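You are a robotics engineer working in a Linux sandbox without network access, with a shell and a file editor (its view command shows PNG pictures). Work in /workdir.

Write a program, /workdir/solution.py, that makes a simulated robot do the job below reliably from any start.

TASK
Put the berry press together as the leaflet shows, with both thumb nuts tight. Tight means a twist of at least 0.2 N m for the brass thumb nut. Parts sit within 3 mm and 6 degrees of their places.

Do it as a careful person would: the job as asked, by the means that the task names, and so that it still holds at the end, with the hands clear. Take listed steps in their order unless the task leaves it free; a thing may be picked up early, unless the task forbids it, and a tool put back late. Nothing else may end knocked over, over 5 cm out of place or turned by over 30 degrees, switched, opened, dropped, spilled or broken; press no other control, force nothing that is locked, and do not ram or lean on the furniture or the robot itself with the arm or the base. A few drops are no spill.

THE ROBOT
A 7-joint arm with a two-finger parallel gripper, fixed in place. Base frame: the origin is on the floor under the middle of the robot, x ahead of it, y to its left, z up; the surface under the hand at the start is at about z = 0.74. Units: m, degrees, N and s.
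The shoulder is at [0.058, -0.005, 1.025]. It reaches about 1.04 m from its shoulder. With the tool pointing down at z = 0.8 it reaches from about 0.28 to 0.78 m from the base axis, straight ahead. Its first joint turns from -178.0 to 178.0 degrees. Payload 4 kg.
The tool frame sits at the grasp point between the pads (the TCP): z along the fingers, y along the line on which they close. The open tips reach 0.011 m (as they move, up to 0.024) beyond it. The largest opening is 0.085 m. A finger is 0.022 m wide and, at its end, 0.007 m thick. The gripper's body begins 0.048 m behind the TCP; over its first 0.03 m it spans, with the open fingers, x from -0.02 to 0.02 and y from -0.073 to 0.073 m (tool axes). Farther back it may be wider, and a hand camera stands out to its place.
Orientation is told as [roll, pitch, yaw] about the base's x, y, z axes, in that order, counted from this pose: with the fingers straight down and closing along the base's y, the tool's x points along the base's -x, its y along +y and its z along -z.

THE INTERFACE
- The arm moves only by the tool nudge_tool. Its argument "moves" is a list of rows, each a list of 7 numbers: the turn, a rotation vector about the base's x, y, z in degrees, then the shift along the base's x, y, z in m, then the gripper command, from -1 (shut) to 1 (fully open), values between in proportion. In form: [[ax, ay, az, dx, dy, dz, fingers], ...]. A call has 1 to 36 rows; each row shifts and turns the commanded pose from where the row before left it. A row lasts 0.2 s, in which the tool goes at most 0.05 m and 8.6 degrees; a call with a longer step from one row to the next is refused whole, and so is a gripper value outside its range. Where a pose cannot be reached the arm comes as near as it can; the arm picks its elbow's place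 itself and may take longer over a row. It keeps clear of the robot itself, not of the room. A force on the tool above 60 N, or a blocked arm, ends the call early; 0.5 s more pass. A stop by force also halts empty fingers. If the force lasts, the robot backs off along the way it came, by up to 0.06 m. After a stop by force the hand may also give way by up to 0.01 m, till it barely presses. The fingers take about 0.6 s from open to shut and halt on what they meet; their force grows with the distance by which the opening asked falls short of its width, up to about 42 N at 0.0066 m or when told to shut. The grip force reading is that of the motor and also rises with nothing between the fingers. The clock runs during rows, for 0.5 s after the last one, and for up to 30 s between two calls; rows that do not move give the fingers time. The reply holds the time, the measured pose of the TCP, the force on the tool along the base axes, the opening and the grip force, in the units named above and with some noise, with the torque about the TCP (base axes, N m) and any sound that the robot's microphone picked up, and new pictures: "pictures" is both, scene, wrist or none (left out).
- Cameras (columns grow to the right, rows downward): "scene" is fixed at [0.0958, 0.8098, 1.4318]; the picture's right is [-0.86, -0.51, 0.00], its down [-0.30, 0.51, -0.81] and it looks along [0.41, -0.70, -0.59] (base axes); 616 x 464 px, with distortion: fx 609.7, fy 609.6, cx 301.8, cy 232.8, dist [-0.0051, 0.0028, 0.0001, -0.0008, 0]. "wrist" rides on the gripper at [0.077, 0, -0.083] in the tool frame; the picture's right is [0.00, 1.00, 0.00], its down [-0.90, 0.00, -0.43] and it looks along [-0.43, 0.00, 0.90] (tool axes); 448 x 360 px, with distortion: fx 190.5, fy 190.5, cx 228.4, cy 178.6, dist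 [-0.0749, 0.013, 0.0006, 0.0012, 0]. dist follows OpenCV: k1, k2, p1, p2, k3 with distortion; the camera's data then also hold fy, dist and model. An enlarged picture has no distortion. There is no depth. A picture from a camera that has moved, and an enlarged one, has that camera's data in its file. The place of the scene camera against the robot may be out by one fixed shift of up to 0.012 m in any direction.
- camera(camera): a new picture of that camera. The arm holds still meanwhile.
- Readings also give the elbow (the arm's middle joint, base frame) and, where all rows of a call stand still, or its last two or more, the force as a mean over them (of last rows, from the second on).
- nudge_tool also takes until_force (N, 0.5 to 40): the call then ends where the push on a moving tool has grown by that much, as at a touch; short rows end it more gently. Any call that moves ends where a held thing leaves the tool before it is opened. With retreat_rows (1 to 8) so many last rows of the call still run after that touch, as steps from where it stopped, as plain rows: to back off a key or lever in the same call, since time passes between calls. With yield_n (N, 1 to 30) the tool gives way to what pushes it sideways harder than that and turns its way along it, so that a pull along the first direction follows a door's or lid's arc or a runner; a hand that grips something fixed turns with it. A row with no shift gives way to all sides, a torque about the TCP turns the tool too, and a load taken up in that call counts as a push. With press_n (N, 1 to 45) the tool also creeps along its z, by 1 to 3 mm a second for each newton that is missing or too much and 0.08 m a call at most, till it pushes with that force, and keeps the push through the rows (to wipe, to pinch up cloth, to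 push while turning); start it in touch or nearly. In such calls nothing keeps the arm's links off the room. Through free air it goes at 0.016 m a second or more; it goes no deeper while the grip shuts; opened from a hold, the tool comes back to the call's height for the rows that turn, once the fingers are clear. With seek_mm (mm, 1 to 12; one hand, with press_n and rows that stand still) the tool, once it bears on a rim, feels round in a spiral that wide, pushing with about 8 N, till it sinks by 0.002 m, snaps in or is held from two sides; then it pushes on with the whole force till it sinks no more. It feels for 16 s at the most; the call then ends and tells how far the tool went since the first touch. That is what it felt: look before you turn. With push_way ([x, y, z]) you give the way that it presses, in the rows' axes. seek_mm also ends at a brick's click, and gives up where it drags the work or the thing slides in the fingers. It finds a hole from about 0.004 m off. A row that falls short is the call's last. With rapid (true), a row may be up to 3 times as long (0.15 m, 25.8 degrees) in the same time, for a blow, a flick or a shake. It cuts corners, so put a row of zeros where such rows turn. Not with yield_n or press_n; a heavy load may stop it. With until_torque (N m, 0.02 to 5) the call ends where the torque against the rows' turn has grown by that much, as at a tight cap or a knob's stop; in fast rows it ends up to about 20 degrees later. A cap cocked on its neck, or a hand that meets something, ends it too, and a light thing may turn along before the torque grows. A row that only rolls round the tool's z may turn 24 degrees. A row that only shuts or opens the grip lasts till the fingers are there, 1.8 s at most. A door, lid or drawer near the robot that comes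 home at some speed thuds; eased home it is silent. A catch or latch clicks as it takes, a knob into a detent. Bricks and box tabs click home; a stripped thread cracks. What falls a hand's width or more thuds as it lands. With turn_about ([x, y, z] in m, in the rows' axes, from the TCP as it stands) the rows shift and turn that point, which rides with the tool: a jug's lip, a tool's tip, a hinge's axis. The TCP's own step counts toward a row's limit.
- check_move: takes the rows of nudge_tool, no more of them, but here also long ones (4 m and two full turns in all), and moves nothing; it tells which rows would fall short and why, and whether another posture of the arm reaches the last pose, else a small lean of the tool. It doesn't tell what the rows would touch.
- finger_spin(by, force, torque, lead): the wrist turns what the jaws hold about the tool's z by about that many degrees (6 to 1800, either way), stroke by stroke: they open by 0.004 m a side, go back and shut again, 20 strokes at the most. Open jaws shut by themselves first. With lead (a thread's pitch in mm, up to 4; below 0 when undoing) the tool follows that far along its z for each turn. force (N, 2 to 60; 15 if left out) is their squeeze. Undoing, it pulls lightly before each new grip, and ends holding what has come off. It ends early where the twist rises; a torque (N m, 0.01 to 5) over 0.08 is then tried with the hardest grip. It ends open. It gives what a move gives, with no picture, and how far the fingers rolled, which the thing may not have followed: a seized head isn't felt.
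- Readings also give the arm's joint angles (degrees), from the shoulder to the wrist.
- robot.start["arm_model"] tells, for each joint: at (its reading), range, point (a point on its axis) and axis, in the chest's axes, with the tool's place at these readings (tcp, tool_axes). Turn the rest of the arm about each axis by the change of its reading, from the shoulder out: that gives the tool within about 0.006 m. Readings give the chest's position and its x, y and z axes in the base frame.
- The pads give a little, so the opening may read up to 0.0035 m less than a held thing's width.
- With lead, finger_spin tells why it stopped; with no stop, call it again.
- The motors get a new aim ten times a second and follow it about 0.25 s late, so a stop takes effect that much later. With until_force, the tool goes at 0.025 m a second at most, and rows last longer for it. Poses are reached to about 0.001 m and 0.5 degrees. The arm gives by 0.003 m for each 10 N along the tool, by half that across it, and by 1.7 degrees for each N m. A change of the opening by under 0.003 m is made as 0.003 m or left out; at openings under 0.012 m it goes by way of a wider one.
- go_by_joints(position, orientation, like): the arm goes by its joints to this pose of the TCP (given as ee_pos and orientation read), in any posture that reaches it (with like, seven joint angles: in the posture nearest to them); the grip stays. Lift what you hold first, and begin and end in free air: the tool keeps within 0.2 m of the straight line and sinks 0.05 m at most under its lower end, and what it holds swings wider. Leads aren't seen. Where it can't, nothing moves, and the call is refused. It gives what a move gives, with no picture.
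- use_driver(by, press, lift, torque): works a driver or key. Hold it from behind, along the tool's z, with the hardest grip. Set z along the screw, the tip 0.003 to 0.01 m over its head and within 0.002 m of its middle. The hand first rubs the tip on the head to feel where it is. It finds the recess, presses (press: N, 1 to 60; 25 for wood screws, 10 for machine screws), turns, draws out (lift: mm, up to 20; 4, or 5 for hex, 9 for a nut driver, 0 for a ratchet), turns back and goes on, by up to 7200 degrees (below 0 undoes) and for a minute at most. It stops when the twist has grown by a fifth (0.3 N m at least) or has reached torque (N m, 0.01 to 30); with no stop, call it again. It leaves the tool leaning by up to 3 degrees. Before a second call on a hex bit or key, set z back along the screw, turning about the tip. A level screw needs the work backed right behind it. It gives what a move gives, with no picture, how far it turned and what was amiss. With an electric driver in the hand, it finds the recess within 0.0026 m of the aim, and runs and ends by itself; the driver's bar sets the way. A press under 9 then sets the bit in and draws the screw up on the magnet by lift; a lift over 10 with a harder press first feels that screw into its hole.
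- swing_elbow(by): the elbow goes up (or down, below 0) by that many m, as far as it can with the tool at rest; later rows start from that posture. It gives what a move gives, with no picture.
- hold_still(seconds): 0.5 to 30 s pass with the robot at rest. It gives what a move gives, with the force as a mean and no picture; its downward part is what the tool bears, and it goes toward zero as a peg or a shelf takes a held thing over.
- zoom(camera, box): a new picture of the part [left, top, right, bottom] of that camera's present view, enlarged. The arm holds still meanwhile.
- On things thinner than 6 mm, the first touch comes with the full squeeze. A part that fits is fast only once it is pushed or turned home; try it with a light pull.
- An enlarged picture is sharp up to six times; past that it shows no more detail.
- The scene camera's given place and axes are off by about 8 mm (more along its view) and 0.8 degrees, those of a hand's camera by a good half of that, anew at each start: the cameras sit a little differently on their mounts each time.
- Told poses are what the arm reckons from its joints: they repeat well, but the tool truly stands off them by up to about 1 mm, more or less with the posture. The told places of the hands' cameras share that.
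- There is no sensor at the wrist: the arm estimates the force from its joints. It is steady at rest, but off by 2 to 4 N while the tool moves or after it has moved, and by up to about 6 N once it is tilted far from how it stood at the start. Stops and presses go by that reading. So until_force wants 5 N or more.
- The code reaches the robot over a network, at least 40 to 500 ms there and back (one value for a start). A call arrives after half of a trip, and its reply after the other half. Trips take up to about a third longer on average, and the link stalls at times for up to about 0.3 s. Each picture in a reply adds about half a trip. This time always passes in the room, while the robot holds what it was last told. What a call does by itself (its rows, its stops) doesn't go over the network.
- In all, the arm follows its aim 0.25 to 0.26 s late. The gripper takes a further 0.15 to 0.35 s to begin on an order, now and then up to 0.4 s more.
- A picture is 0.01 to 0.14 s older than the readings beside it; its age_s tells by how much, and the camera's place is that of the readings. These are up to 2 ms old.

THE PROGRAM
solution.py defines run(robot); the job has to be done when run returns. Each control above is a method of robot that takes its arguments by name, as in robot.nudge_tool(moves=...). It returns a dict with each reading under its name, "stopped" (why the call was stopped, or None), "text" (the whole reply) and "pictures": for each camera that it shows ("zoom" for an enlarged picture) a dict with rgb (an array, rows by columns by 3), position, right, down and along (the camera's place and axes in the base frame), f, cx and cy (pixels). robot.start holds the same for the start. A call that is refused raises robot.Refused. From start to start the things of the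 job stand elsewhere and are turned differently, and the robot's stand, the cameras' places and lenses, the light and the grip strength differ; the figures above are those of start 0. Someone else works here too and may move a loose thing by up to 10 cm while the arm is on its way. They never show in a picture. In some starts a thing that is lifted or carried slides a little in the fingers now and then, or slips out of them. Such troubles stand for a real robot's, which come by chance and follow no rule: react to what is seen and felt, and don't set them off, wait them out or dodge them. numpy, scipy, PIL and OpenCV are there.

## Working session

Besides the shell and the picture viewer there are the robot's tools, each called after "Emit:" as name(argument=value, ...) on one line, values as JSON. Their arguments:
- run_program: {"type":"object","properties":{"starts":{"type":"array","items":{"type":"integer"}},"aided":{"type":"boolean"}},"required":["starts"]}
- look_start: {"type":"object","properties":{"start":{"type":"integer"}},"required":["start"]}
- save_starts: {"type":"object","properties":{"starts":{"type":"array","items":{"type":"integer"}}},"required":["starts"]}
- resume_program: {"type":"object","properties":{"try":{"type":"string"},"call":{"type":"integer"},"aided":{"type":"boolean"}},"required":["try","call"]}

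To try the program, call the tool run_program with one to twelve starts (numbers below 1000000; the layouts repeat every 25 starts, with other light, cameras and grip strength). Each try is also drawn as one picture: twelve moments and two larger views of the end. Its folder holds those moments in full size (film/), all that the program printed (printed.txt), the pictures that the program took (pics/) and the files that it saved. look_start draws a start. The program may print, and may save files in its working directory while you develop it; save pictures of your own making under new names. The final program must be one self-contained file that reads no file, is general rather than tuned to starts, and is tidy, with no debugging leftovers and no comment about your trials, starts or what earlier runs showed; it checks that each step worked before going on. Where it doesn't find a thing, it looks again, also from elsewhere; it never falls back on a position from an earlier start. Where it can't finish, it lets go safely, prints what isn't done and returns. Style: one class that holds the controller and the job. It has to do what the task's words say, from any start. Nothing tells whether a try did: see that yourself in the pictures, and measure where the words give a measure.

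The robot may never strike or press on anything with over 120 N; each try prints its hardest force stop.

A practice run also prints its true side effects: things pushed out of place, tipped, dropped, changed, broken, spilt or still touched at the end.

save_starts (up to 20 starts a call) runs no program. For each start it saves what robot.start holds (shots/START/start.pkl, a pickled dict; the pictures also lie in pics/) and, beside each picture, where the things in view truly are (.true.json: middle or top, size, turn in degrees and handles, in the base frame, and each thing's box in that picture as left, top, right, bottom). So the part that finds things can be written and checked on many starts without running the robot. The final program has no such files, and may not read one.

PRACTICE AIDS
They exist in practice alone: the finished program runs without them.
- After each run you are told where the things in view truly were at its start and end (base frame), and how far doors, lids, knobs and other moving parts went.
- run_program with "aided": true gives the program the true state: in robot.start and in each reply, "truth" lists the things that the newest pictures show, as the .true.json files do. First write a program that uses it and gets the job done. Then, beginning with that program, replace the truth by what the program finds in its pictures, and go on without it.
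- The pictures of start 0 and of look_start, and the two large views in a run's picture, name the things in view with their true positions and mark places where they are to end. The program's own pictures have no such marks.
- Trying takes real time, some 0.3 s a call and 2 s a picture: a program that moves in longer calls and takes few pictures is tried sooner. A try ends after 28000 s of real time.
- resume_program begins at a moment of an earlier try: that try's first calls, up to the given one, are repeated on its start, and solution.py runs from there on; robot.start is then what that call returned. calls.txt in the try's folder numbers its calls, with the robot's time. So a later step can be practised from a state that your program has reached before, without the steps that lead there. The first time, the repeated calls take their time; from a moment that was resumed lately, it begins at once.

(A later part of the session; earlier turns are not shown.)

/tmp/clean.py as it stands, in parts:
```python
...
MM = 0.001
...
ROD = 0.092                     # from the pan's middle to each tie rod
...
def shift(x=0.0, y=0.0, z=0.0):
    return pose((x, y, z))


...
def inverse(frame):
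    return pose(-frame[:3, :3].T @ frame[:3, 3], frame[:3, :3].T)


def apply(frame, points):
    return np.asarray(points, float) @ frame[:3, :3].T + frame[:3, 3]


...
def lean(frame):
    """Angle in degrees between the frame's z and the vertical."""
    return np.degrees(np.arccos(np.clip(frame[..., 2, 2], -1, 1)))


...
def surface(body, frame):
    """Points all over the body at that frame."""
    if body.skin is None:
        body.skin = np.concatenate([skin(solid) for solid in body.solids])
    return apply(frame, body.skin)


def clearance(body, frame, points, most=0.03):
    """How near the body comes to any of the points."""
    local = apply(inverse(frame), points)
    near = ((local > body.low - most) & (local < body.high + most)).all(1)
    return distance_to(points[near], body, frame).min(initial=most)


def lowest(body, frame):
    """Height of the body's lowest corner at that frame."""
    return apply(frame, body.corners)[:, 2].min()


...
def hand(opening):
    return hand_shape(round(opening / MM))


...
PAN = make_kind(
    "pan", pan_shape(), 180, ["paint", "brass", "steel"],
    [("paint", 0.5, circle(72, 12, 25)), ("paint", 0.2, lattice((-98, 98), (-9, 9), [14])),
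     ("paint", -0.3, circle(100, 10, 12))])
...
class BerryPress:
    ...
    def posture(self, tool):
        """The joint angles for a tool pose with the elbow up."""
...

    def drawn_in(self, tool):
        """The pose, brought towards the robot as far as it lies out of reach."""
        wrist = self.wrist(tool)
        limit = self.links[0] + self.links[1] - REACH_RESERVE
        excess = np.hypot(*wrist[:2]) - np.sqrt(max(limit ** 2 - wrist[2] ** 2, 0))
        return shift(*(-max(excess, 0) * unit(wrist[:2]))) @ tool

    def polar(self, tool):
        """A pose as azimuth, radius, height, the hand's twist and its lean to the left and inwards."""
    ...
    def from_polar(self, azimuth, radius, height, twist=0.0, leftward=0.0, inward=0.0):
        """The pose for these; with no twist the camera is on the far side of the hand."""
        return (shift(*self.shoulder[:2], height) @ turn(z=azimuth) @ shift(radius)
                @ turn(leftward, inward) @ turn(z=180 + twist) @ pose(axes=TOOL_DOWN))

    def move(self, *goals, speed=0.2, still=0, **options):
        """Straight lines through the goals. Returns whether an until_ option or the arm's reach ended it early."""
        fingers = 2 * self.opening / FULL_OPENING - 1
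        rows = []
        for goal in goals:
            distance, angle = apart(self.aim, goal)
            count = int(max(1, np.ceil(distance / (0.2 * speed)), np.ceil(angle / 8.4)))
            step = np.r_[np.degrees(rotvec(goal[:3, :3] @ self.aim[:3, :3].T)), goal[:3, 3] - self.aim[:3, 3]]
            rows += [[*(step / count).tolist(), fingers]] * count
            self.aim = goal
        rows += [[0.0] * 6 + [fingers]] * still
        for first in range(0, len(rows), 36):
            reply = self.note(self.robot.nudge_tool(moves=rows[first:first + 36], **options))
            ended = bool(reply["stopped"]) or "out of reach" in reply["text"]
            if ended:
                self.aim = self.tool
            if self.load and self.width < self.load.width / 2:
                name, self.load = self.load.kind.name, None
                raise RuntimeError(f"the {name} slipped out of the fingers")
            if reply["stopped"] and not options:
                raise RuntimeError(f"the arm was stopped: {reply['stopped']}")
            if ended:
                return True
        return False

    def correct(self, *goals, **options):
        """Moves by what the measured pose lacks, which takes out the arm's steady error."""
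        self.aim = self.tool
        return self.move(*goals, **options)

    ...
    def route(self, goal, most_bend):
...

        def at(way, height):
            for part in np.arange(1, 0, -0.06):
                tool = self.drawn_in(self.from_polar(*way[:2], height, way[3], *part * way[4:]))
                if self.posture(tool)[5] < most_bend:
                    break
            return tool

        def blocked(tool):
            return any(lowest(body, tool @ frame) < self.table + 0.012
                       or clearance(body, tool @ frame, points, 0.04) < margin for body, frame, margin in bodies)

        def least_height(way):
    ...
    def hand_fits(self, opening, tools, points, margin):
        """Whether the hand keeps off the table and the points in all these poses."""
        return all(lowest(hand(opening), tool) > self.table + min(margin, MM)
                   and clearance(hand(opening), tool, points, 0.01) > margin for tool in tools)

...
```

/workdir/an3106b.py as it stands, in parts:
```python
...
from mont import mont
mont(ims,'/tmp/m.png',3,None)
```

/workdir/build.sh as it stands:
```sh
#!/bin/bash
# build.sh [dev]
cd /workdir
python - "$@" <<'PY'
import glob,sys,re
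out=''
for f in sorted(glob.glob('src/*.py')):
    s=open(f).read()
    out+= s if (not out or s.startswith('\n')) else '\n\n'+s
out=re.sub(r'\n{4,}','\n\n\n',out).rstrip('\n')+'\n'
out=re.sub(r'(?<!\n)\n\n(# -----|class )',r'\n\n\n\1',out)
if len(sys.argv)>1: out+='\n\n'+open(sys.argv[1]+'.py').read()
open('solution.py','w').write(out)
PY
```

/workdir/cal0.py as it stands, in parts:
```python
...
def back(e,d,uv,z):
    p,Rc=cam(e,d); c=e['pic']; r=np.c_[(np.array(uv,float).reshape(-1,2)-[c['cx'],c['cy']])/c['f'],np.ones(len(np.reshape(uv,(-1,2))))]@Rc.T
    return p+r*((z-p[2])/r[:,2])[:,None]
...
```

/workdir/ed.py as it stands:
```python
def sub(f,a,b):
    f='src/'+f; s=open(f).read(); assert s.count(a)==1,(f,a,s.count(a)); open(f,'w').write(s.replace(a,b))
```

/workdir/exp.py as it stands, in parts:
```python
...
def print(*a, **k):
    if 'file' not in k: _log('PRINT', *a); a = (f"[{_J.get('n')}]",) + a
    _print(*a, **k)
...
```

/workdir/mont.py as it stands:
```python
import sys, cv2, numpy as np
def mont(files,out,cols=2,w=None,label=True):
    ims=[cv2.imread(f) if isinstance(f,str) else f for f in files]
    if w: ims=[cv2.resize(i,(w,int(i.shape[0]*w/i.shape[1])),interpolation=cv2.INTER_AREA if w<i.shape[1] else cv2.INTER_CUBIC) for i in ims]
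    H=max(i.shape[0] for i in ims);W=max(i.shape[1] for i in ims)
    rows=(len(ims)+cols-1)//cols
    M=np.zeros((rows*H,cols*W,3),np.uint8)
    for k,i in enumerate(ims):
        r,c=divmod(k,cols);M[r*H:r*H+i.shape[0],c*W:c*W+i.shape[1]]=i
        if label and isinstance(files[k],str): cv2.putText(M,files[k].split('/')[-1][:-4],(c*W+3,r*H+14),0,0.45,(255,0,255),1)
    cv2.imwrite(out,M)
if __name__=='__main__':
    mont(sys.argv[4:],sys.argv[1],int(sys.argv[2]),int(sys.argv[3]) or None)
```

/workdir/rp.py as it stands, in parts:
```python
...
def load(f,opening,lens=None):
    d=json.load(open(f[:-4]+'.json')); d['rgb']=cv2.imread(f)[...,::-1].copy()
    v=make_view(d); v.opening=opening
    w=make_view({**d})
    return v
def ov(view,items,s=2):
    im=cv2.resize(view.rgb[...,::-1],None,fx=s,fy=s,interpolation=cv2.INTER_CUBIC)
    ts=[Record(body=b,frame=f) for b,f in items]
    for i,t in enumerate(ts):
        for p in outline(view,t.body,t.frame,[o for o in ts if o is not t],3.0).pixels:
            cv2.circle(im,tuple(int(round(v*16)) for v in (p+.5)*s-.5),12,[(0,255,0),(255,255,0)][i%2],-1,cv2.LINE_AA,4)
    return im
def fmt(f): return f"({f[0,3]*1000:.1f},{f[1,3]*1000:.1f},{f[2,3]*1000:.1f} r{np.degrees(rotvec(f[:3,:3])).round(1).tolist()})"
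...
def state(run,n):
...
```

```bash
cd /workdir; cat src/h_job.py
```

```text
    # ------------------------------------------------------------ handling

    def take(self, plan):
        """Grips the thing of a plan. Returns False if a close look calls for a new plan."""
        thing, grip = plan.thing, plan.grip
        back = self.standoff(thing.body, grip.hold)
        self.opening = grip.width + 2 * plan.gap
        self.fly(thing.frame @ grip.take @ back)
        self.check_table(thing)
        view = self.look(apply(thing.frame, thing.body.corners))
        others = [other for other in self.things if other is not thing]
        askew = float(abs(wrap(lean(thing.frame), 90)) > 3 or lowest(thing.body, thing.frame) > self.table + 3 * MM)
        seen = max((refit([view], alike, others, 0.3 * askew) for alike in lookalikes(thing, True)),
                   key=lambda found: found.score * np.sqrt(found.shown))
        if seen.score < 0.45:
            seen = polish([view], thing, others, askew)
        if seen.score < 0.4:
            raise RuntimeError(f"the {thing.kind.name} is no longer where it was")
        distance, angle = apart(thing.frame @ grip.take, seen.frame @ grip.take)
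        thing.frame = seen.frame
        if distance > 0.005 or angle > 10:
            return False
        self.grips_tried.append(grip.take)
        goal = thing.frame @ grip.take
        self.correct(goal @ shift(z=0.65 * back[2, 3]), goal, speed=0.1, until_force=14)
        if apart(self.tool, goal)[0] > 0.004:
            raise RuntimeError(f"the fingers met something on the way to the {thing.kind.name}")
        x, _, z = apply(inverse(self.tool), goal[:3, 3])
        self.grip(0)
        if abs(self.width - grip.width) > 0.004:
            self.grip(grip.width + 2 * plan.gap)
            raise RuntimeError(f"the fingers did not close squarely on the {thing.kind.name}")
        self.things = others
        frames = [shift(x, 0, z) @ inverse(between(grip.hold, grip.take, part)) for part in (0, 0.5, 1)]
        self.load = Record(kind=thing.kind, body=thing.body, width=self.width, frame=frames[0],
                           unsquared=frames[1:] if apart(grip.hold, grip.take)[1] > 1 else [])
        return True

    def holding_at(self, frame, height=0.0):
        """The tool pose that holds the load so high over this frame."""
        return self.drawn_in(shift(z=height) @ frame @ inverse(self.load.frame))

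    def let_go(self):
        """Opens and backs off. Returns the thing where it was left."""
        load, self.load = self.load, None
        thing = make_thing(load.kind, self.tool @ load.frame)
        self.grip(max(self.opening, load.width + 2 * RELEASE_GAP))
        self.move(self.drawn_in(self.aim @ self.standoff(load.body, inverse(load.frame))), speed=0.08, still=1)
        self.things.append(thing)
        return thing

    def set_down(self, goal):
        """Stands the load on the table."""
        self.fly(self.holding_at(goal, 0.02))
        self.sight_load(self.look(apply(self.tool @ self.load.frame, self.load.body.corners)))
        self.correct(self.holding_at(goal, 0.008), speed=0.06)
        self.correct(self.holding_at(goal, -1.5 * MM), speed=0.012, until_force=10)
        thing = self.let_go()
        thing.frame = goal
        seen = refit([self.look(apply(goal, thing.body.corners))], thing, self.things)
        if seen.score < 0.4:
            raise RuntimeError(f"the {thing.kind.name} did not stay where it was set down")
        thing.frame = seen.frame

    def rearrange(self, things):
        """Sets one of the things down where it is easy to take, upright if that can be done in one go."""
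        for stances, thing in itertools.product(things[0].kind.rests, things):
            places = self.free_places(thing, stances)
            plan = places and self.plan([thing], places, False)
            if plan:
                if self.take(plan):
                    self.places_used.append(plan.goal)
                    self.set_down(plan.goal)
                return
        raise RuntimeError(f"no way was found to take the {things[0].kind.name}")

    def put_aside(self):
        """Gets the load out of the hand, on a free place if it can."""
        load = self.load
        thing = make_thing(load.kind, self.tool @ load.frame)
        self.find_press([read_colours(self.look())], np.r_[self.press.frame[:2, 3], self.table])
        for stances in load.kind.rests:
            places = self.free_places(thing, stances)
            goal = self.best_goal(load.kind, inverse(load.frame), load.width, places, self.obstacles(),
                                  False, -2 * MM) if places else None
            if goal is not None:
                self.fly(self.holding_at(goal, 0.02))
                break
        drop = lowest(load.body, self.tool @ load.frame) - self.table + 0.003
        self.correct(shift(z=-drop) @ self.tool, speed=0.02, until_force=10)
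        self.let_go()

    # ------------------------------------------------------------ fitting the parts

    def sight_seat(self, seat):
        """Measures the load and the press in one picture."""
        held = make_thing(self.load.kind, self.tool @ self.load.frame)
        goal = self.press.frame @ seat
        view = self.look(np.concatenate([apply(held.frame, held.body.corners), apply(goal, held.body.corners),
                                         goal[:3, 3] + circle(50, 8, 0)]))
        self.sight_load(view)
        held.frame = self.tool @ self.load.frame
        self.sight_press(view, [held] + [thing for thing in self.things if thing is not self.press])

    def insert(self, seat):
        """Lowers the load into a seat, given in the pan's frame, until it bears there."""
        kind = self.load.kind

        def over(height):
            return self.holding_at(self.press.frame @ seat, height)

        def short():
            placed = inverse(self.press.frame @ seat) @ self.tool @ self.load.frame
            return (apply(placed, kind.body.middle) - kind.body.middle)[2]

        self.fly(over(kind.clear))
        self.sight_seat(seat)
        if not self.can_leave(kind, inverse(self.load.frame), self.load.width, self.press.frame @ seat,
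                              self.obstacles(), True, -MM) or 180 - lean(over(0)) > 1.35 * kind.steepest:
            raise RuntimeError(f"the {kind.name} has shifted in the fingers")
        self.correct(*[over(height) for height in np.linspace(kind.clear - 0.004, kind.mouth + 0.011, 4)],
                     speed=0.1, still=1, **({"until_force": 15} if kind is STAVE else {}))
        for _ in range(3):
            self.sight_seat(seat)
            for height in (0.007, 0.004):
                self.correct(over(kind.mouth + height), speed=0.02)
            self.correct(over(kind.mouth - 0.004), speed=0.012, until_force=kind.push)
            if short() < kind.mouth - 0.002 and kind is not NUT:
                self.move(over(0.004), speed=0.025, until_force=kind.push)
                self.move(over(-0.003), speed=0.012, until_force=kind.push)
            if short() < (kind.mouth + 0.002 if kind is NUT else 0.006):
                return
            self.correct(over(kind.mouth + 0.011), speed=0.05, still=1)
        raise RuntimeError(f"the {kind.name} does not go home")

    def spin(self, by, torque):
        """Turns the nut between the fingers, which end open. Returns whether it bore the torque."""
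        self.note(self.robot.finger_spin(by=by, force=15, torque=torque, lead=NUT_LEAD))
        self.aim, self.opening = self.tool, self.width
        return "torque asked" in (self.reply["stopped"] or "")

    def tighten(self, nut):
        """Screws a nut that sits on its stud down until it is tight."""
        def around(height):
            azimuth, radius, foot = self.polar(nut.frame @ pose(axes=TOOL_DOWN))[:3]
            return self.drawn_in(self.from_polar(azimuth, radius, foot + tip_length(0.027) + 0.003 + height))

        self.opening = 0.042
        self.fly(around(0.045))
        self.sight_seated(nut)
        self.correct(around(0.017), around(0), speed=0.1, until_force=14)
        if apart(self.tool, around(0))[0] > 0.004:
            raise RuntimeError("the fingers met something on the way to the nut")
        if not any(self.spin(720, TIGHT) for _ in range(5)):
            raise RuntimeError("the nut did not come tight")
        self.spin(120, 2 * TIGHT)  # a last firm twist, as far as the pads hold
        self.move(*[self.drawn_in(shift(z=height) @ self.aim) for height in (0.017, 0.05)], speed=0.08, still=1)

    def sight_seated(self, thing):
        """Measures the press and a thing that was left on it in one picture."""
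        view = self.look(np.r_[apply(thing.frame, thing.body.corners), thing.frame[:3, 3] + circle(50, 8, 0)])
        self.sight_press(view, [other for other in self.things if other is not self.press])
        seen = max((refit([view], thing, self.things, 1.0, scale) for scale in (0.4, 1)), key=lambda seen: seen.score)
        if seen.score < 0.42:
            raise RuntimeError(f"the {thing.kind.name} cannot be made out on the press")
        thing.frame = seen.frame

    def sits_in(self, seat, thing, height=0.0):
        """Whether the thing is in the seat, or no more than this height straight above it."""
        placed = inverse(self.press.frame @ seat.frame) @ thing.frame
        x, y, z = apply(placed, thing.body.middle) - thing.body.middle
        turned = thing.kind is HOOP and abs(wrap(heading(placed[:, 0]), HOOP.period)) > 5
        return (np.hypot(x, y) < 0.003 and -0.003 < z < height + 0.0035
                and lean(thing.frame) < 5 + height / 0.003 and not turned)

    def mark(self, seat, filled):
        """Notes whether a seat is filled and gives the press the shape that follows."""
        seat.filled = filled
        parts = list(PAN.body.parts)
        for kind, frame in ((other.kind, other.frame) for other in self.seats if other.filled):
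            for part in kind.body.parts:
                parts.append(moved(part, frame))
                if kind is HOOP or kind is PLUNGER:  # they have play, so their edges do not tell where the pan is
                    parts[-1].edges = part.edges[:0]
        self.press.body = shape(parts)

    def check_hoop(self):
        """Counts the hoop as loose again if it has been knocked askew while it can still be lifted off."""
        seat, above = (next(seat for seat in self.seats if seat.kind is kind) for kind in (HOOP, CROSSBAR))
        if seat.filled and not above.filled:
            self.mark(seat, False)
            askew = [thing for thing in self.search_seats(HOOP) if not self.sits_in(seat, thing)]
            self.things += askew
            self.mark(seat, not askew)

    def finish(self, seat, thing):
        """Tightens a nut, then looks whether the thing is in its seat and if so counts it as part of the press."""
        if thing.kind is NUT:
            self.tighten(thing)
        thing.frame = self.press.frame @ seat.frame
        self.sight_seated(thing)
        if not self.sits_in(seat, thing):
            raise RuntimeError(f"the {thing.kind.name} does not sit in its place")
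        self.mark(seat, True)
        self.things = [other for other in self.things if other is not thing]
        self.places_used, self.grips_tried = [], []

    def draw_pan_near(self):
        """Slides the pan by its near rod if the far one is out of an upright hand's reach. Returns whether."""
        def excess(frame):
            return max(self.overreach(pose(apply(frame, [x, 0, 0.206]), TOOL_DOWN)) for x in (-ROD, ROD))

        frame = self.press.frame
        if excess(frame) < 0:
            return False
        side = 180 * (frame[:3, 0] @ (frame[:3, 3] - self.shoulder) > 0)
        options = []
        for angle in (0, -20, 20, -40, 40):
            way = (frame @ turn(z=side + angle))[:3, 0]
            enough = [far for far in np.arange(0.006, 0.1, 0.002) if excess(shift(*way * far) @ frame) < -0.004]
            if enough:
                far = enough[0]
                passed = [shift(*way * part * far) @ frame for part in (0.5, 1)]
                blocking = [thing for thing in self.things if thing is not self.press and any(
                    clearance(self.press.body, at, surface(thing.body, thing.frame)) < 0.008 for at in passed)]
                if all(thing.kind.sites for thing in blocking):
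                    options.append((far + 0.03 * len(blocking) + abs(angle) / 2000, way * (far + 0.007), blocking))
        if not options:
            raise RuntimeError("there is no room to draw the pan nearer")
        _, pull, blocking = min(options, key=lambda option: option[0])
        if blocking:
            self.rearrange(blocking)
            return True
        rod = min((turn(z=side) @ shift(ROD, 0, 0.14) @ turn(z=across) @ pose(axes=TOOL_DOWN) for across in (-90, 90)),
                  key=lambda hold: self.twist_cost(frame @ hold))
        self.opening = 0.032
        self.fly(self.drawn_in(shift(z=0.075) @ frame @ rod))
        self.check_table(self.press)
        self.sight_press(self.look(), [])
        goal = self.press.frame @ rod
        if self.correct(shift(z=0.06) @ goal, goal, speed=0.1, until_force=14):
            raise RuntimeError("the fingers met something on the way to the rod")
        self.grip(0)
        if abs(self.width - 0.014) < 0.003:
            self.move(shift(*pull) @ self.aim, speed=0.03, still=1)
            self.move(self.tool, speed=0.03)
            self.press.frame = shift(*(self.tool - goal)[:2, 3]) @ self.press.frame
        self.grip(0.032)
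        self.move(self.drawn_in(shift(z=0.075) @ self.aim), speed=0.1, still=1)
        self.press.frame = levelled(polish(self.view_press(), self.press, self.things).frame, self.table)
        return True

    def next_seat(self):
        """The leaflet's order; of the pockets those by the rods come first, then the far ones."""
        def rank(seat):
            by_rod = abs(seat.frame[1, 3]) < MM
            distance = np.linalg.norm((self.press.frame @ seat.frame)[:3, 3] - self.shoulder)
            return [kind is seat.kind for kind in PARTS].index(True), not by_rod, -distance

        return min((seat for seat in self.seats if not seat.filled), key=rank)

    def step(self):
        """Does the next thing that brings the press nearer to being whole."""
        if self.draw_pan_near():
            return
        seat = self.next_seat()
        kind, place = seat.kind, self.press.frame @ seat.frame
        things = sorted((thing for thing in self.things if thing.kind is kind),
                        key=lambda thing: apart(thing.frame, place)[0])
        if not things:
            raise RuntimeError(f"no {kind.name} was found")
        for other, thing in itertools.product(self.seats, things):
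            if other.kind is kind and not other.filled and self.sits_in(other, thing, 0.012 * (kind is NUT)):
                self.view_press()
                self.finish(other, thing)
                return
        plan = self.plan(things, [place @ turn(z=angle) for angle in range(0, 360, kind.period)], True)
        if plan is None:
            self.rearrange(things)
            return
        turned = inverse(self.press.frame) @ plan.goal
        if self.take(plan):
            self.insert(turned)
            if kind is NUT:
                self.spin(240, TIGHT)
            self.finish(seat, self.let_go())

    def clear_off(self):
        """Empties the hand and raises it over everything."""
        if self.load:
            self.put_aside()
        if self.width < 0.002 or self.opening == 0:
            self.grip(self.width + 2 * RELEASE_GAP)
        back = self.drawn_in(self.tool @ shift(z=-0.04))
        self.correct(back, self.drawn_in(shift(z=max(self.table + 0.31 - back[2, 3], 0)) @ back), speed=0.1)

    def assemble(self):
        """Works through the seats; after a setback it clears off and looks at everything again."""
        known, setbacks = False, []
        for _ in range(MOST_STEPS):
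            filled = sum(seat.filled for seat in self.seats)
            if filled == len(self.seats) or setbacks.count(filled) >= MOST_SETBACKS:
                break
            try:
                if not known:
                    if setbacks:
                        self.clear_off()
                    self.survey((0, 7, -7)[len(setbacks) % 3])
                    self.check_hoop()
                    known = True
                self.step()
            except Exception as trouble:
                print(f"Setback: {trouble}.")
                known = False
                setbacks.append(filled)
        try:
            self.clear_off()
        except Exception as trouble:
            print(f"The hand could not clear off: {trouble}.")
        left = [seat.kind.name for seat in self.seats if not seat.filled]
        print(f"Not fitted: {', '.join(left)}." if left else "The press is together and both nuts are tight.")


def run(robot):
    BerryPress(robot).assemble()
```

```bash
cd /workdir; cat src/[a-h]*.py > /tmp/clean.py; cat > an17.py <<'E'
from rp import *
from mont import mont
run='runs/042_start17'
ims=[]
for n in (184,186,197,199,212,224,235,238,240):
    j,v=state(run,n)
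    im=ov(v,[(j.press.body,j.press.frame)],1)
    cv2.putText(im,str(n),(5,20),0,0.7,(255,0,255),2); ims.append(im)
    print(n, fmt(v.tool), j.posture if 0 else '')
mont(ims,'/tmp/m.png',3)
E
python an17.py
```

```text
184 (463.9,-294.7,960.4 r[-91.4, -90.4, -53.0]) 
186 (563.3,-385.9,790.7 r[-117.5, -67.3, -67.8]) 
197 (614.3,-299.3,813.6 r[141.8, 81.5, -33.0]) 
199 (494.9,-217.3,811.6 r[-160.4, 44.5, 43.1]) 
212 (463.5,-199.7,825.8 r[-127.8, 126.5, 0.0]) 
224 (533.8,-424.7,812.9 r[-76.3, 132.1, 20.6]) 
235 (495.9,-306.2,783.5 r[30.5, -113.4, 18.7]) 
238 (321.8,-567.6,1047.2 r[147.5, -94.7, 10.2]) 
240 (508.1,-435.7,1046.8 r[163.7, -66.5, 11.3]) 
```

View /tmp/m.png

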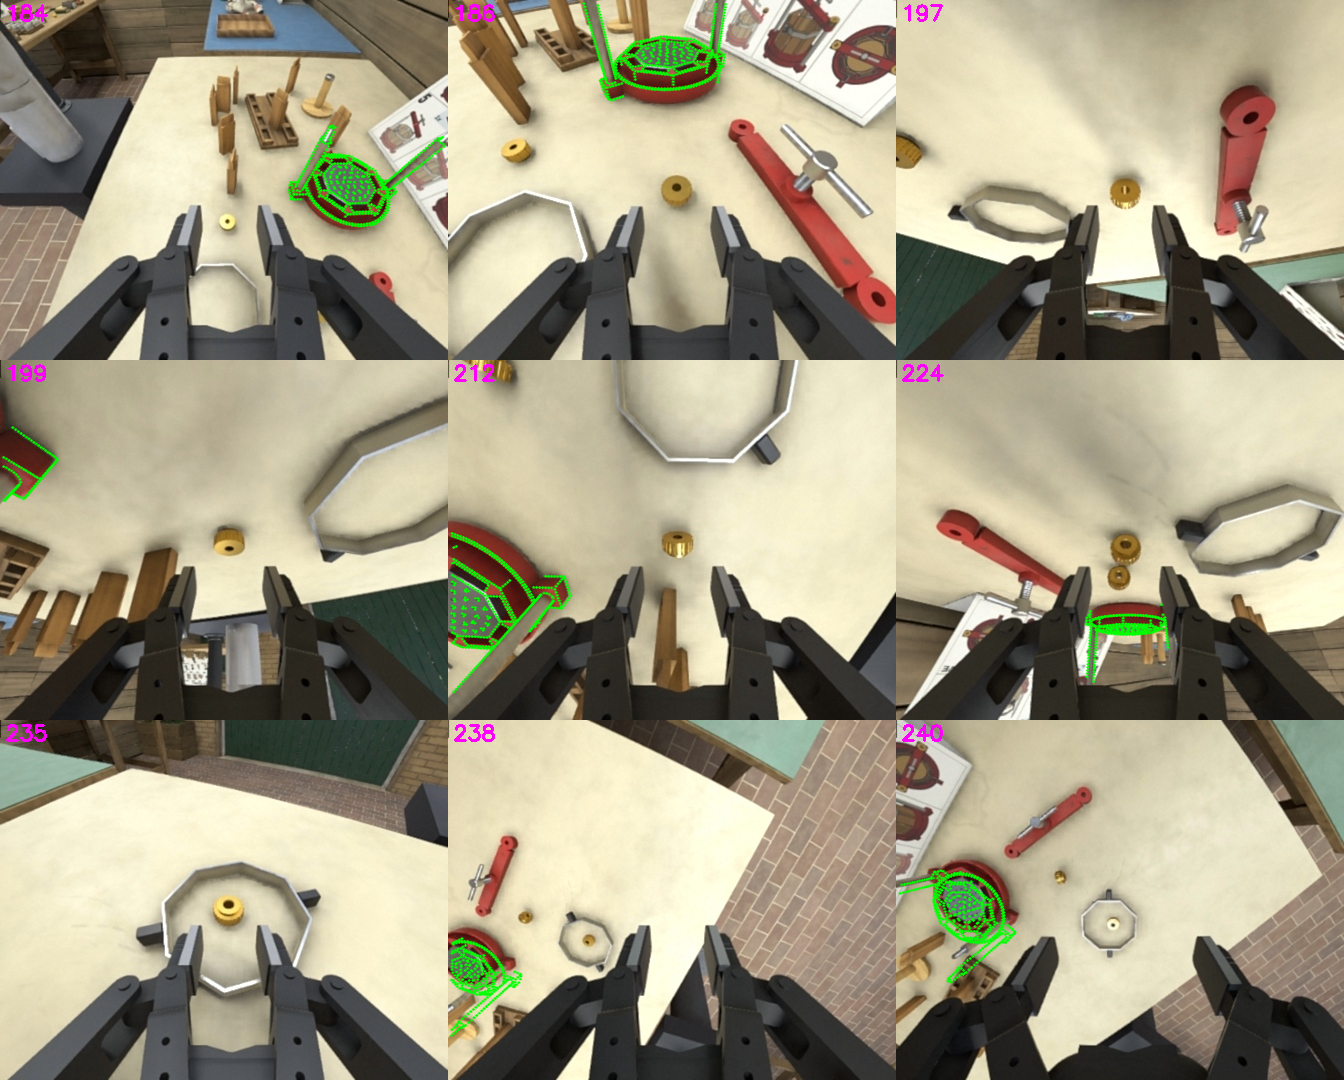

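```bash
cd /workdir; cat > an17b.py <<'E'
from rp import *
run='runs/042_start17'
j0,_=state(run,224); j1,_=state(run,259)
for nm,j in (('before',j0),('after',j1)):
    print(nm, fmt(j.press.frame), [apply(j.press.frame,[x,0,.169]).round(3).tolist() for x in (-ROD,ROD)])
P=surface(PAN.body,j0.press.frame)
for n in (224,225,229,234,235):
    j,v=state(run,n); T=v.tool
    loc=apply(inverse(T),P); r=np.hypot(loc[:,0],loc[:,1]); k=np.argmin(r+ 10*(loc[:,2]<-0.45))
    print(n, fmt(T), 'lean',round(180-lean(T)), 'wrist',apply(T,[0,0,-.3095]).round(3), 'clear',round(clearance(hand(0.035),T,P,0.2),3), 'nearest',loc[k].round(3), P[k].round(3))
    for x in (-ROD,ROD): print('    rod top in tool', apply(inverse(T),apply(j0.press.frame,[x,0,.169])).round(3))
E
python an17b.py; ls runs/042_start17/film; python - <<'E'
import pickle
st=pickle.load(open('/workdir/shots/0/start.pkl','rb')); print(st['arm_model'])
E
```

```text
before (693.5,-135.7,739.8 r[0.0, 0.0, 0.2]) [[0.601, -0.136, 0.909], [0.785, -0.135, 0.909]]
after (707.0,-159.4,739.9 r[0.0, 0.0, 14.2]) [[0.618, -0.182, 0.909], [0.796, -0.137, 0.909]]
224 (533.8,-424.7,812.9 r[-76.3, 132.1, 20.6]) lean 30 wrist [ 0.456 -0.56   1.08 ] clear 0.159 nearest [-0.168 -0.035  0.183] [ 0.683 -0.237  0.74 ]
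    rod top in tool [-0.294  0.086  0.06 ]
    rod top in tool [-0.374 -0.073  0.106]
225 (533.8,-424.7,812.9 r[-76.3, 132.1, 20.6]) lean 30 wrist [ 0.456 -0.56   1.08 ] clear 0.159 nearest [-0.168 -0.035  0.183] [ 0.683 -0.237  0.74 ]
    rod top in tool [-0.294  0.086  0.06 ]
    rod top in tool [-0.374 -0.073  0.106]
229 (455.6,-328.0,782.0 r[31.4, -116.7, 18.1]) lean 60 wrist [ 0.688 -0.193  0.936] clear 0.04 nearest [-0.079  0.001 -0.392] [ 0.783 -0.137  0.909]
    rod top in tool [-0.001  0.093 -0.256]
    rod top in tool [-0.081  0.001 -0.394]
234 (495.9,-306.2,783.5 r[30.5, -113.4, 18.7]) lean 64 wrist [ 0.736 -0.168  0.922] clear 0.01 nearest [-0.037  0.003 -0.354] [ 0.783 -0.137  0.909]
    rod top in tool [ 0.033  0.095 -0.214]
    rod top in tool [-0.038  0.003 -0.357]
235 (495.9,-306.2,783.5 r[30.5, -113.4, 18.7]) lean 64 wrist [ 0.736 -0.168  0.922] clear 0.01 nearest [-0.037  0.003 -0.354] [ 0.783 -0.137  0.909]
    rod top in tool [ 0.033  0.095 -0.214]
    rod top in tool [-0.038  0.003 -0.357]
00_0s.png
01_24s.png
02_46s.png
03_100s.png
04_124s.png
05_181s.png
06_235s.png
07_294s.png
08_374s.png
09_470s.png
10_567s.png
11_708s.png
{'at': [-21.86, 27.97, -50.06, 90.46, 22.23, 71.94, 148.13], 'range': [[-175.0, 175.0], [-126.0, 126.0], [-175.0, 175.0], [2.0, 145.0], [-175.0, 175.0], [-117.0, 117.0], [-175.0, 175.0]], 'point': [[0.06, 0.0, -0.1284], [0.058, -0.005, 0.0], [0.1472, -0.0476, 0.1858], [0.2363, -0.079, 0.3739], [0.4023, 0.031, 0.312], [0.4878, 0.0844, 0.2793], [0.488, 0.0846, 0.1119]], 'axis': [[0.0, 0.0, 1.0], [0.3723, 0.9281, 0.0], [-0.4353, 0.1746, -0.8832], [-0.3895, 0.848, 0.3596], [-0.8082, -0.5019, 0.3081], [-0.5276, 0.8495, -0.0004], [-0.0019, -0.0007, 1.0]], 'slides': [False, False, False, False, False, False, False], 'tcp': [0.4883, 0.0847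, -0.0302], 'tool_axes': [[-1.0, 0.0004, -0.0019], [0.0004, 1.0, 0.0007], [0.0019, 0.0007, -1.0]]}
```

View /workdir/runs/042_start17/film.png

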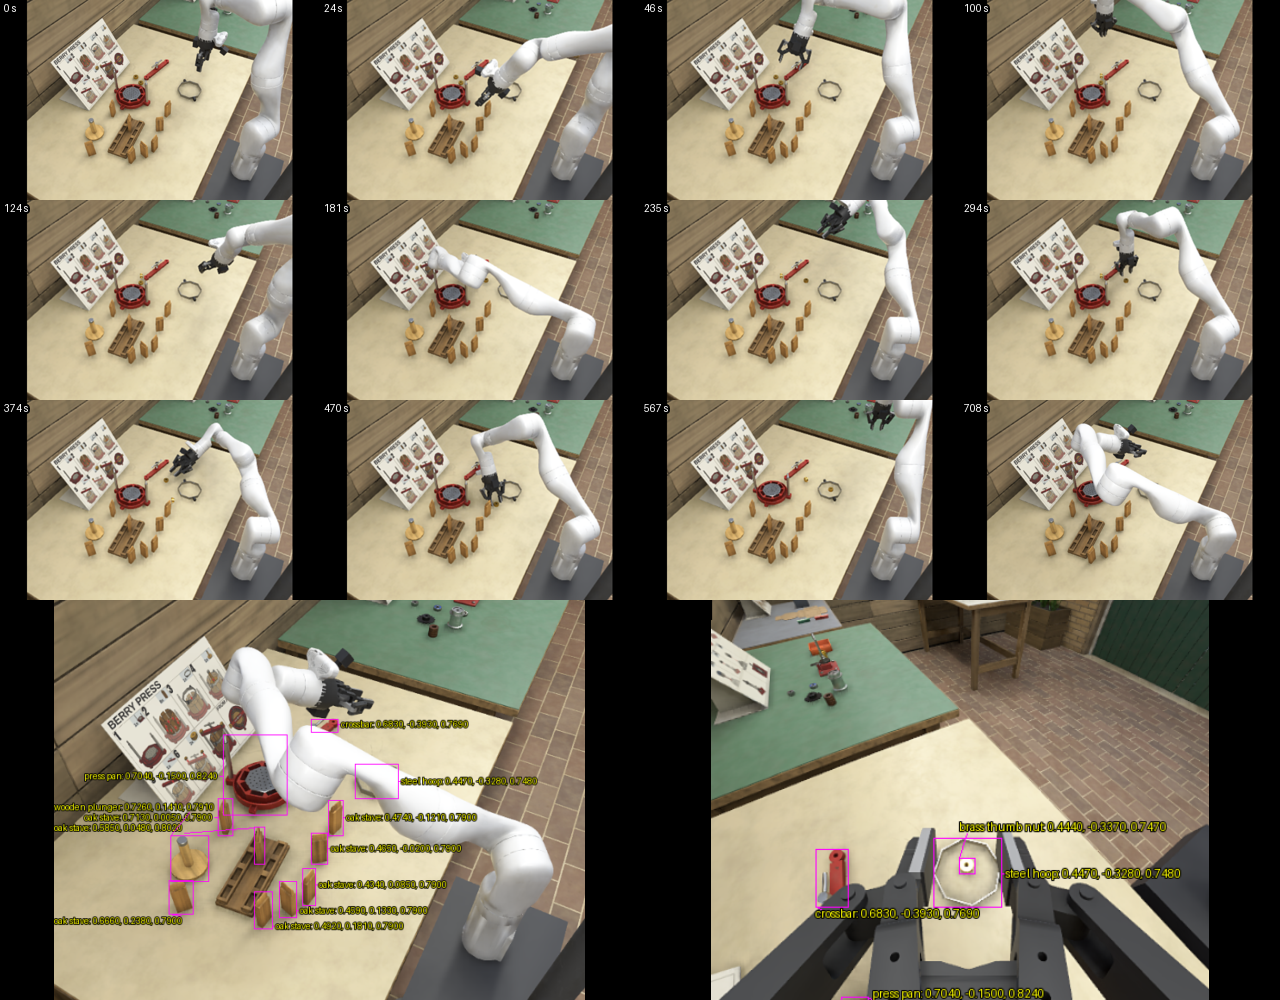

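```bash
cd /workdir; cp -r src src_v4a; python - <<'E'
from ed import sub
sub('e_arm.py','''    def drawn_in(self, tool):''','''    def arm_clears(self, tool, points):
        """Whether wrist and forearm pass over the points, even if the elbow swings out to the side."""
        wrist, points = self.wrist(tool), points - self.shoulder
        points = points[points[:, 2] > min(wrist[2], 0) - ARM_ROOM]
        along = np.clip(points[:, :2] @ wrist[:2] / (wrist[:2] @ wrist[:2]), 0, 1)
        x, y, z = (points - along[:, None] * wrist).T
        return not ((np.hypot(x, y) < ARM_ROOM + 0.3 * (1 - along)) & (z > -ARM_ROOM)).any()

    def drawn_in(self, tool):''')
sub('e_arm.py','''    def move(self, *goals''','''    def eased(self, way, height, most_bend):
        """A polar pose taken to this height, leaning less where the wrist would bend too far."""
        for part in np.arange(1, 0, -0.06):
            tool = self.drawn_in(self.from_polar(*way[:2], height, way[3], *part * way[4:]))
            if self.posture(tool)[5] < most_bend:
                break
        return tool

    def move(self, *goals''')
sub('e_arm.py','''        def at(way, height):
            for part in np.arange(1, 0, -0.06):
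                tool = self.drawn_in(self.from_polar(*way[:2], height, way[3], *part * way[4:]))
                if self.posture(tool)[5] < most_bend:
                    break
            return tool

        def blocked(tool):
            return any(lowest(body, tool @ frame) < self.table + 0.012
                       or clearance(body, tool @ frame, points, 0.04) < margin for body, frame, margin in bodies)
''','''        def at(way, height):
            return self.eased(way, height, most_bend)

        def blocked(tool):
            return not self.arm_clears(tool, points) or any(
                lowest(body, tool @ frame) < self.table + 0.012 or clearance(body, tool @ frame, points, 0.04) < margin
                for body, frame, margin in bodies)
''')
sub('g_plan.py','''        """Whether the hand keeps off the table and the points in all these poses."""
        return all(lowest(hand(opening), tool) > self.table + min(margin, MM)
                   and clearance''','''        """Whether hand and arm keep off the table and the points in all these poses."""
        return all(lowest(hand(opening), tool) > self.table + min(margin, MM) and self.arm_clears(tool, points)
                   and clearance''')
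sub('h_job.py','''        self.correct(back, self.drawn_in(shift(z=max(self.table + 0.31 - back[2, 3], 0)) @ back), speed=0.1)''',
'''        heights = np.linspace(back[2, 3], max(back[2, 3], self.table + 0.31), 7)[1:]
        self.correct(back, *[self.eased(self.polar(back), height, 110) for height in heights], speed=0.1)''')
sub('a_geom.py','''ROLLS = ''','''ARM_ROOM = 0.07                 # kept round the forearm's middle line
ROLLS = ''')
E
cat src/[a-h]*.py > /tmp/clean.py; cat sim.py; head -30 sim3.py; head -30 sim4.py
```

```text
# offline dry run of the planner on surveyed layouts
from dbg import *
KINDS={k.name:k for k in (PAN,LEAFLET,STAND)+PARTS}
class Fake:
    Refused=KeyError
    def __init__(s,n): s.start=pickle.load(open(f'shots/{n}/start.pkl','rb'))
class Dry(BerryPress):
    def move(self,*goals,**o):
        for g in goals:
            self.aim=self.tool=g; j=self.posture(g); self.reply=dict(self.reply); self.reply['joint angles']=j
            if self.overreach(g)>0.001 or j[3]>143 or abs(j[6])>172 or j[5]>118 or j[5]<5: self.log.append(f'!reach{j.round().astype(int).tolist()}')
        return False
    def take(self,p):
        t=p.thing.frame@p.grip.take; self.opening=self.width=p.grip.width+2*p.gap
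        self.fly(t@self.standoff(p.thing.body,p.grip.hold)); self.move(t)
        self.log.append(f'{p.thing.kind.name[:2]}:w{p.grip.width*1000:.0f}t{180-lean(t):.0f}'+(f'r{np.degrees(np.arcsin(t[2,1])):.0f}' if abs(t[2,1])>.05 else '')+f'z{p.grip.hold[2,3]*1000:.0f}'+('g5' if p.gap<.006 else ''))
        self.things=[o for o in self.things if o is not p.thing]; self.width=p.grip.width; self.opening=0
        self.load=Record(kind=p.thing.kind,body=p.thing.body,width=self.width,frame=inverse(p.grip.hold),unsquared=[]); return True
    def grip(self,o): self.opening=o; self.width=max(o,0.014)
    def set_down(self,g):
        self.fly(self.holding_at(g,0.02)); self.move(self.holding_at(g)); self.log.append(f'>park{lean(g):.0f}/t{180-lean(self.tool):.0f}'); self.let_go()
    def insert(self,seat):
        self.fly(self.holding_at(self.press.frame@seat,self.load.kind.clear)); self.move(self.holding_at(self.press.frame@seat))
    def spin(self,*a): return True
    def sight_seated(self,t): pass
    def correct(self,*g,**o): return self.move(*g)
    def finish(self,seat,thing):
        if thing.kind is NUT: self.tighten(thing)
        seat.filled=True; self.places_used=[]; self.things=[o for o in self.things if o is not thing]
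        self.press.body=shape(self.press.body.parts+[moved(p,seat.frame) for p in thing.body.parts])
    def check_table(self,a): self.log.append('drag')
    def look(self,p=None): return None
    def sight_press(self,*a): pass
    def view_press(self): return []
def dry(s,edit=None):
    j=Dry(Fake(s)); j.log=[]; j.things=[make_thing(KINDS[n],f) for n,f in pickle.load(open(f'v/things{s}.pkl','rb'))]; j.press=j.things[0]
    j.table_top=cv2.convexHull(np.concatenate([apply(t.frame,t.body.corners) for t in j.things])[:,:2].astype(np.float32))
    if edit: edit(j)
    t0=time.time()
    try:
        for i in range(25 if edit is None else 8):
            if all(x.filled for x in j.seats): break
            j.step()
    except RuntimeError as e: j.log.append('FAIL '+str(e))
    print(s,f'{time.time()-t0:.0f}s',*[x for i,x in enumerate(j.log) if not(x[0]=='!' and j.log[i-1][0]=='!')])
BerryPress.step.__globals__['polish']=lambda v,t,o: t
if __name__=='__main__':
    for s in map(int,sys.argv[1:]): dry(s)
import sim,sys
from sim import *
exec(open('sim2.py').read().split("s=int(")[0].split('\n',1)[1])
def build(s,edit):
    j=Dry(Fake(s)); j.log=[]; j.things=[make_thing(KINDS[n],f) for n,f in pickle.load(open(f'v/things{s}.pkl','rb'))]; j.press=j.things[0]
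    j.table_top=cv2.convexHull(np.concatenate([apply(t.frame,t.body.corners) for t in j.things])[:,:2].astype(np.float32)); edit(j); return j
def why(j,t,upright):
    import collections
    c=collections.Counter()
    places=j.free_places(t,upright); g=grips_of(t.kind)
    print('places',len(places))
    if not places: return
    at_goal=np.degrees(np.arccos(np.clip(-np.array(places)[:,2,:3]@g.holds[:,:3,2].T,-1,1))).min(0)
    tools=t.frame@g.takes; us=(at_goal<61)[:,None]&(lean(tools)>118)&(abs(tools[...,2,1])<.5); pts=j.obstacles(t)
    for k,r in np.argwhere(us):
        if r: continue
        grip=Record(take=g.takes[k,r],hold=g.holds[k],width=g.widths[k]); tool=tools[k,r]
        key=(round(180-lean(tool)),'camlow' if tool[2,0]<0 else 'camhigh',round(at_goal[k]))
        if not j.reachable(tool): c[key+('unreach',)]+=1
        elif lowest(hand(grip.width),tool)<j.table+.002: c[key+('table',)]+=1
        elif not j.can_take(t,grip,.005,pts): c[key+('take',)]+=1
        else: c[key+('goal ok' if j.best_goal(t.kind,grip.hold,grip.width,places,pts,False) is not None else 'nogoal',)]+=1
    for k in sorted(c): print(k,c[k])
if __name__=='__main__':
    j=build(0,mk('nut',turn(x=180),0)); t=next(t for t in j.things if t.kind is NUT); print(t.frame[:3,3]); why(j,t,False)
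    j=build(0,mk('nut',turn(x=90),200))
    for i in range(3): j.step()
    t=next(t for t in j.things if t.kind is NUT); print(j.log,t.frame.round(2)); why(j,t,True)
import sys,glob
from sim3 import *
d=pickle.load(open(sorted(glob.glob('runs/025_start19/s0*.pkl'))[-1],'rb'))
d=pickle.load(open('runs/025_start19/s0112.pkl','rb'))
for bare in (0,1):
    j=Dry(Fake(19)); j.log=[]; j.things=[make_thing(KINDS[k],f) for k,f in d['things']]; j.press=j.things[0]
    j.table_top=cv2.convexHull(np.concatenate([apply(t.frame,t.body.corners) for t in j.things])[:,:2].astype(np.float32))
    if bare: j.things=[t for t in j.things if t.kind.name not in('stave','hoop')]
    t=next(t for t in j.things if t.kind is CROSSBAR)
    m=shift(*apply(t.frame,t.body.middle)[:2],0.74); t.frame=m@turn(z=heading(t.frame[:,0]))@CROSSBAR.stances[1] if np.dot((turn(z=heading(t.frame[:,0]))@CROSSBAR.stances[1])[:3,2],t.frame[:3,2])>0 else m@turn(z=180+heading(t.frame[:,0]))@CROSSBAR.stances[1]
    print(bare,len(j.free_places(t,True)),len(j.free_places(t,False)))
    j.seats=[s for s in j.seats if s.kind is CROSSBAR]
    try:
        for i in range(6):
            if not j.seats[0].filled: j.step()
    except RuntimeError as e: j.log.append(str(e))
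    print(j.log)
```

```bash
cd /workdir; cat dbg.py sim2.py; nproc; ls v/things*; ./build.sh; (for s in 0 1 2 3 5 6 8 9 10 14 16 17 18; do echo $s; done | xargs -P 6 -n1 timeout 500 python sim.py) 2>&1 | cut -c1-330
```

```text
import pickle,sys,glob,time
open('/tmp/all.py','w').write(''.join(open(f).read()+'\n' for f in sorted(glob.glob('/workdir/src/*.py')))); exec(compile(open('/tmp/all.py').read(),'/tmp/all.py','exec'))
from mont import mont
def draw(view,items,k=2,crop=False,colour=(255,255,0),im=None):
    im=cv2.resize(view.rgb[...,::-1],None,fx=k,fy=k,interpolation=cv2.INTER_CUBIC).copy() if im is None else im; allp=[]
    for i,(b,f) in enumerate(items):
        l=outline(view,b,f,[o for j,o in enumerate(items) if j!=i],spacing=5/k)
        for p in l.pixels: cv2.circle(im,tuple(int(round(v*16)) for v in (p+.5)*k-.5),10,colour,-1,cv2.LINE_AA,4)
        allp+=list(l.pixels)
    if crop and allp:
        a=np.maximum(np.min(allp,0)*k-20,0).astype(int);b=(np.max(allp,0)*k+20).astype(int); im=im[a[1]:b[1],a[0]:b[0]]
    return im
def shapefit(views,build,par,frame,free=None,reaches=(12,6,3,2,2),posefree=(0,1,5),vs=0.0003):
    names=[k for k in par if free is None or k in free]; n=len(names); m=len(posefree)
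    x=np.r_[[par[k] for k in names],np.zeros(m+3*len(views))]; x0=x.copy()
    def un(x):
        b=build(Record(**{**par,**dict(zip(names,x))})); s=np.zeros(6); s[list(posefree)]=x[n:n+m]*np.array([MM]*3+[0.01]*3)[list(posefree)]
        return b,[shift(*(t*MM))@nudged(frame,s) for t in x[n+m:].reshape(-1,3)],nudged(frame,s)
    for reach in reaches:
        b,F,_=un(x); lines=[find_edges(outline(v,b,f,spacing=3),reach) for v,f in zip(views,F)]
        def moved(x):
            b,F,_=un(x); return [((project(l.view,apply(f,b.edges[l.edge,0]+l.part[:,None]*(b.edges[l.edge,1]-b.edges[l.edge,0])))-l.pixels)*l.normals).sum(1) for l,f in zip(lines,F)]
        m0=np.concatenate(moved(x)); J=np.array([(np.concatenate(moved(x+0.01*e))-m0)/0.01 for e in np.eye(len(x))]).T
        Lall=Record(found=np.concatenate([l.found for l in lines]),trust=np.concatenate([l.trust for l in lines])); dx=np.zeros(len(x))
        pr=np.r_[np.full(n,1/3.),np.full(m,1/10.),np.full(3*len(views),MM/vs)]**2
        for w in np.geomspace(reach/2,max(reach/5,0.5),8):
            wt,t=match(Lall,J@dx,w); wt=wt/w**2/4; Hs=J.T@(J*wt[:,None])+np.diag(pr); dx=np.linalg.solve(Hs,J.T@(wt*t)-pr*(x-x0))
        x=x+dx
    sd=np.sqrt(np.diag(np.linalg.inv(Hs)))
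    print({k:f'{v:.2f}±{s:.2f}' for k,v,s in zip(names,x,sd)}); b,F,f=un(x); print(' pose',f[:3,3].round(4),round(heading(f[:,0]),2))
    return b,F
from tru import truth
def data(s): return pickle.load(open(glob.glob(f'/workdir/runs/01[34]_start{s}/views.pkl')[0],'rb'))
STARTS=[0,1,2,3,5,6,8,9,10,14,16,17,18]
def tpose(t):
    f=shift(*t['centre'][:2],0.74)@turn(z=t['yaw'])
    return f@shift(y=0.0105) if t['name']=='press pan' else f
def tget(s,name): return [t for t in truth(s) if name in t['name']]
from sim import *
def mk(name,att,yaw):
    def edit(j):
        order=[k.name for k in PARTS]
        for s in j.seats:
            if order.index(s.kind.name)<order.index(name):
                s.filled=True; j.press.body=shape(j.press.body.parts+[moved(p,s.frame) for p in s.kind.body.parts])
        j.things=[t for t in j.things if t.kind.name not in order[:order.index(name)]]
        t=next(t for t in j.things if t.kind.name==name)
        at=turn(z=yaw)@att; m=apply(t.frame,t.body.middle)
        t.frame=shift(m[0],m[1],0.74)@shift(*-apply(at,t.body.middle)[:2],-lowest(t.body,at))@at
        j.seats=[s for s in j.seats if order.index(s.kind.name)<=order.index(name)]
        j.log.append(f'{name} lean{lean(att):.0f} yaw{yaw}')
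    return edit
s=int(sys.argv[1])
for name,att in (('plunger',turn(x=110)),('crossbar',turn(x=90)),('nut',turn(x=90)),('nut',turn(x=180))):
    for yaw in (0,90,200):
        dry(s,mk(name,att,yaw))
2
v/things0.pkl
v/things1.pkl
v/things10.pkl
v/things1041.pkl
v/things14.pkl
v/things16.pkl
v/things17.pkl
v/things18.pkl
v/things2.pkl
v/things3.pkl
v/things5.pkl
v/things6.pkl
v/things8.pkl
v/things9.pkl
6 102s !reach[6, 12, 0, 88, 0, 79, 174] st:w34t0z85 st:w34t0z85 st:w14t0z86 st:w14t0z86 st:w14t0z86 st:w14t0z80 st:w14t0z86 st:w14t0z86 ho:w12t0z27 pl:w23t0z96 cr:w25t15r15z34 nu:w27t0z27 nu:w27t0z27
0 107s st:w34t0z85 st:w34t0z85 st:w14t0z86 st:w14t0z86 st:w14t0z91 st:w14t0z80 st:w14t15z90 st:w14t15z90 ho:w12t0z27 pl:w23t15z96 cr:w25t15z29 nu:w27t0z27 nu:w27t0z27
3 114s drag st:w34t0z85 st:w34t0z90 st:w14t0z86 st:w14t0z86 st:w14t0z80 st:w14t0z80 st:w14t15z94 st:w14t0z86 ho:w12t0z27 pl:w23t0z96 cr:w25t15z29 nu:w27t0z27 nu:w27t0z27
1 125s st:w34t0z85 st:w34t0z85 st:w14t0z80 st:w14t0z86 st:w14t0z86 st:w14t0z86 st:w14t0z86 st:w14t15z90 ho:w12t0z27 pl:w23t0z96 cr:w25t30z31 nu:w27t0z27 nu:w27t30z28 >park0/t30 nu:w27t0z27
5 129s st:w34t0z85 st:w34t0z90 st:w14t0z86 st:w14t0z86 st:w14t0z80 st:w14t0z80 st:w14t15z90 st:w34t0z72 >park90/t0 st:w34t30z85 >park0/t60 st:w14t0z86 ho:w12t0z27 pl:w23t0z96 cr:w25t15z29 nu:w27t0z27 nu:w27t0z27
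2 182s !reach[5, 14, 0, 93, 0, 73, 175] st:w34t0z85 st:w34t0z85 st:w14t0z80 st:w14t0z86 st:w14t0z86 st:w14t0z86 st:w14t15z80 st:w14t15z36 >park90/t15 st:w14t45z82 >park0/t45 st:w14t0z80 ho:w12t0z27 pl:w23t0z96 cr:w25t15z29 nu:w27t0z27 nu:w27t15z30 >park0/t15 nu:w27t0z27
9 131s st:w34t0z85 st:w34t0z85 st:w14t0z80 st:w14t0z86 st:w14t0z86 st:w14t0z86 st:w14t0z86 st:w34t0z56 >park90/t0 st:w34t30z85 >park0/t60 st:w14t0z80 ho:w12t0z27 pl:w23t0z96 cr:w25t30z31 nu:w27t0z27 nu:w27t0z27
16 114s !reach[5, 12, 0, 86, 0, 82, 175] st:w34t0z85 st:w34t0z85 st:w14t0z91 st:w14t0z86 st:w14t0z86 st:w14t0z86 st:w14t0z86 st:w34t31r7z70 >park0/t60 st:w14t0z80 ho:w12t0z27 pl:w23t0z96 cr:w25t31r7z33 nu:w27t0z27 nu:w27t0z27
14 119s st:w34t0z85 st:w34t0z90 st:w14t0z86 st:w14t0z86 st:w14t0z80 st:w14t15z80 st:w14t15z90 st:w14t8r-8z86 ho:w12t0z27 pl:w23t0z96 cr:w25t0z27 nu:w27t0z27 nu:w27t0z27
8 147s st:w34t0z85 st:w34t0z85 st:w14t0z80 st:w14t0z86 st:w14t0z86 st:w14t0z86 st:w14t8r-8z86 st:w34t0z72 >park90/t0 st:w34t45z76 >park0/t45 st:w14t0z80 ho:w12t0z27 pl:w23t15z96 cr:w25t15z29 nu:w27t0z27 nu:w27t0z27
10 142s drag st:w34t0z85 st:w34t0z85 st:w14t0z86 st:w14t0z86 st:w14t15z80g5 st:w14t8r-8z80 st:w14t45z82 >park0/t45 st:w14t0z86 st:w34t15z66 >park90/t15 st:w34t45z76 >park0/t45 st:w14t0z86 ho:w12t0z27 pl:w23t15z96 cr:w25t0z27 nu:w27t0z27 nu:w27t0z27
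17 85s drag st:w34t0z85 st:w34t0z85 st:w14t0z86 st:w14t0z86 st:w14t0z91 st:w14t0z80 st:w14t0z86 st:w14t15z90g5 ho:w12t0z27 pl:w23t0z96 cr:w25t15z29 nu:w27t0z27 nu:w27t15z29 >park0/t15 nu:w27t0z27
18 48s drag st:w34t0z85 st:w34t0z85 st:w14t0z86 st:w14t0z86 st:w14t0z80 st:w14t0z80 st:w14t15z90 st:w34t30z78 >park0/t30 st:w14t0z86 ho:w12t0z27 pl:w23t15z96 cr:w25t0z27 nu:w27t0z27 nu:w27t15z29 >park0/t15 nu:w27t0z27
```

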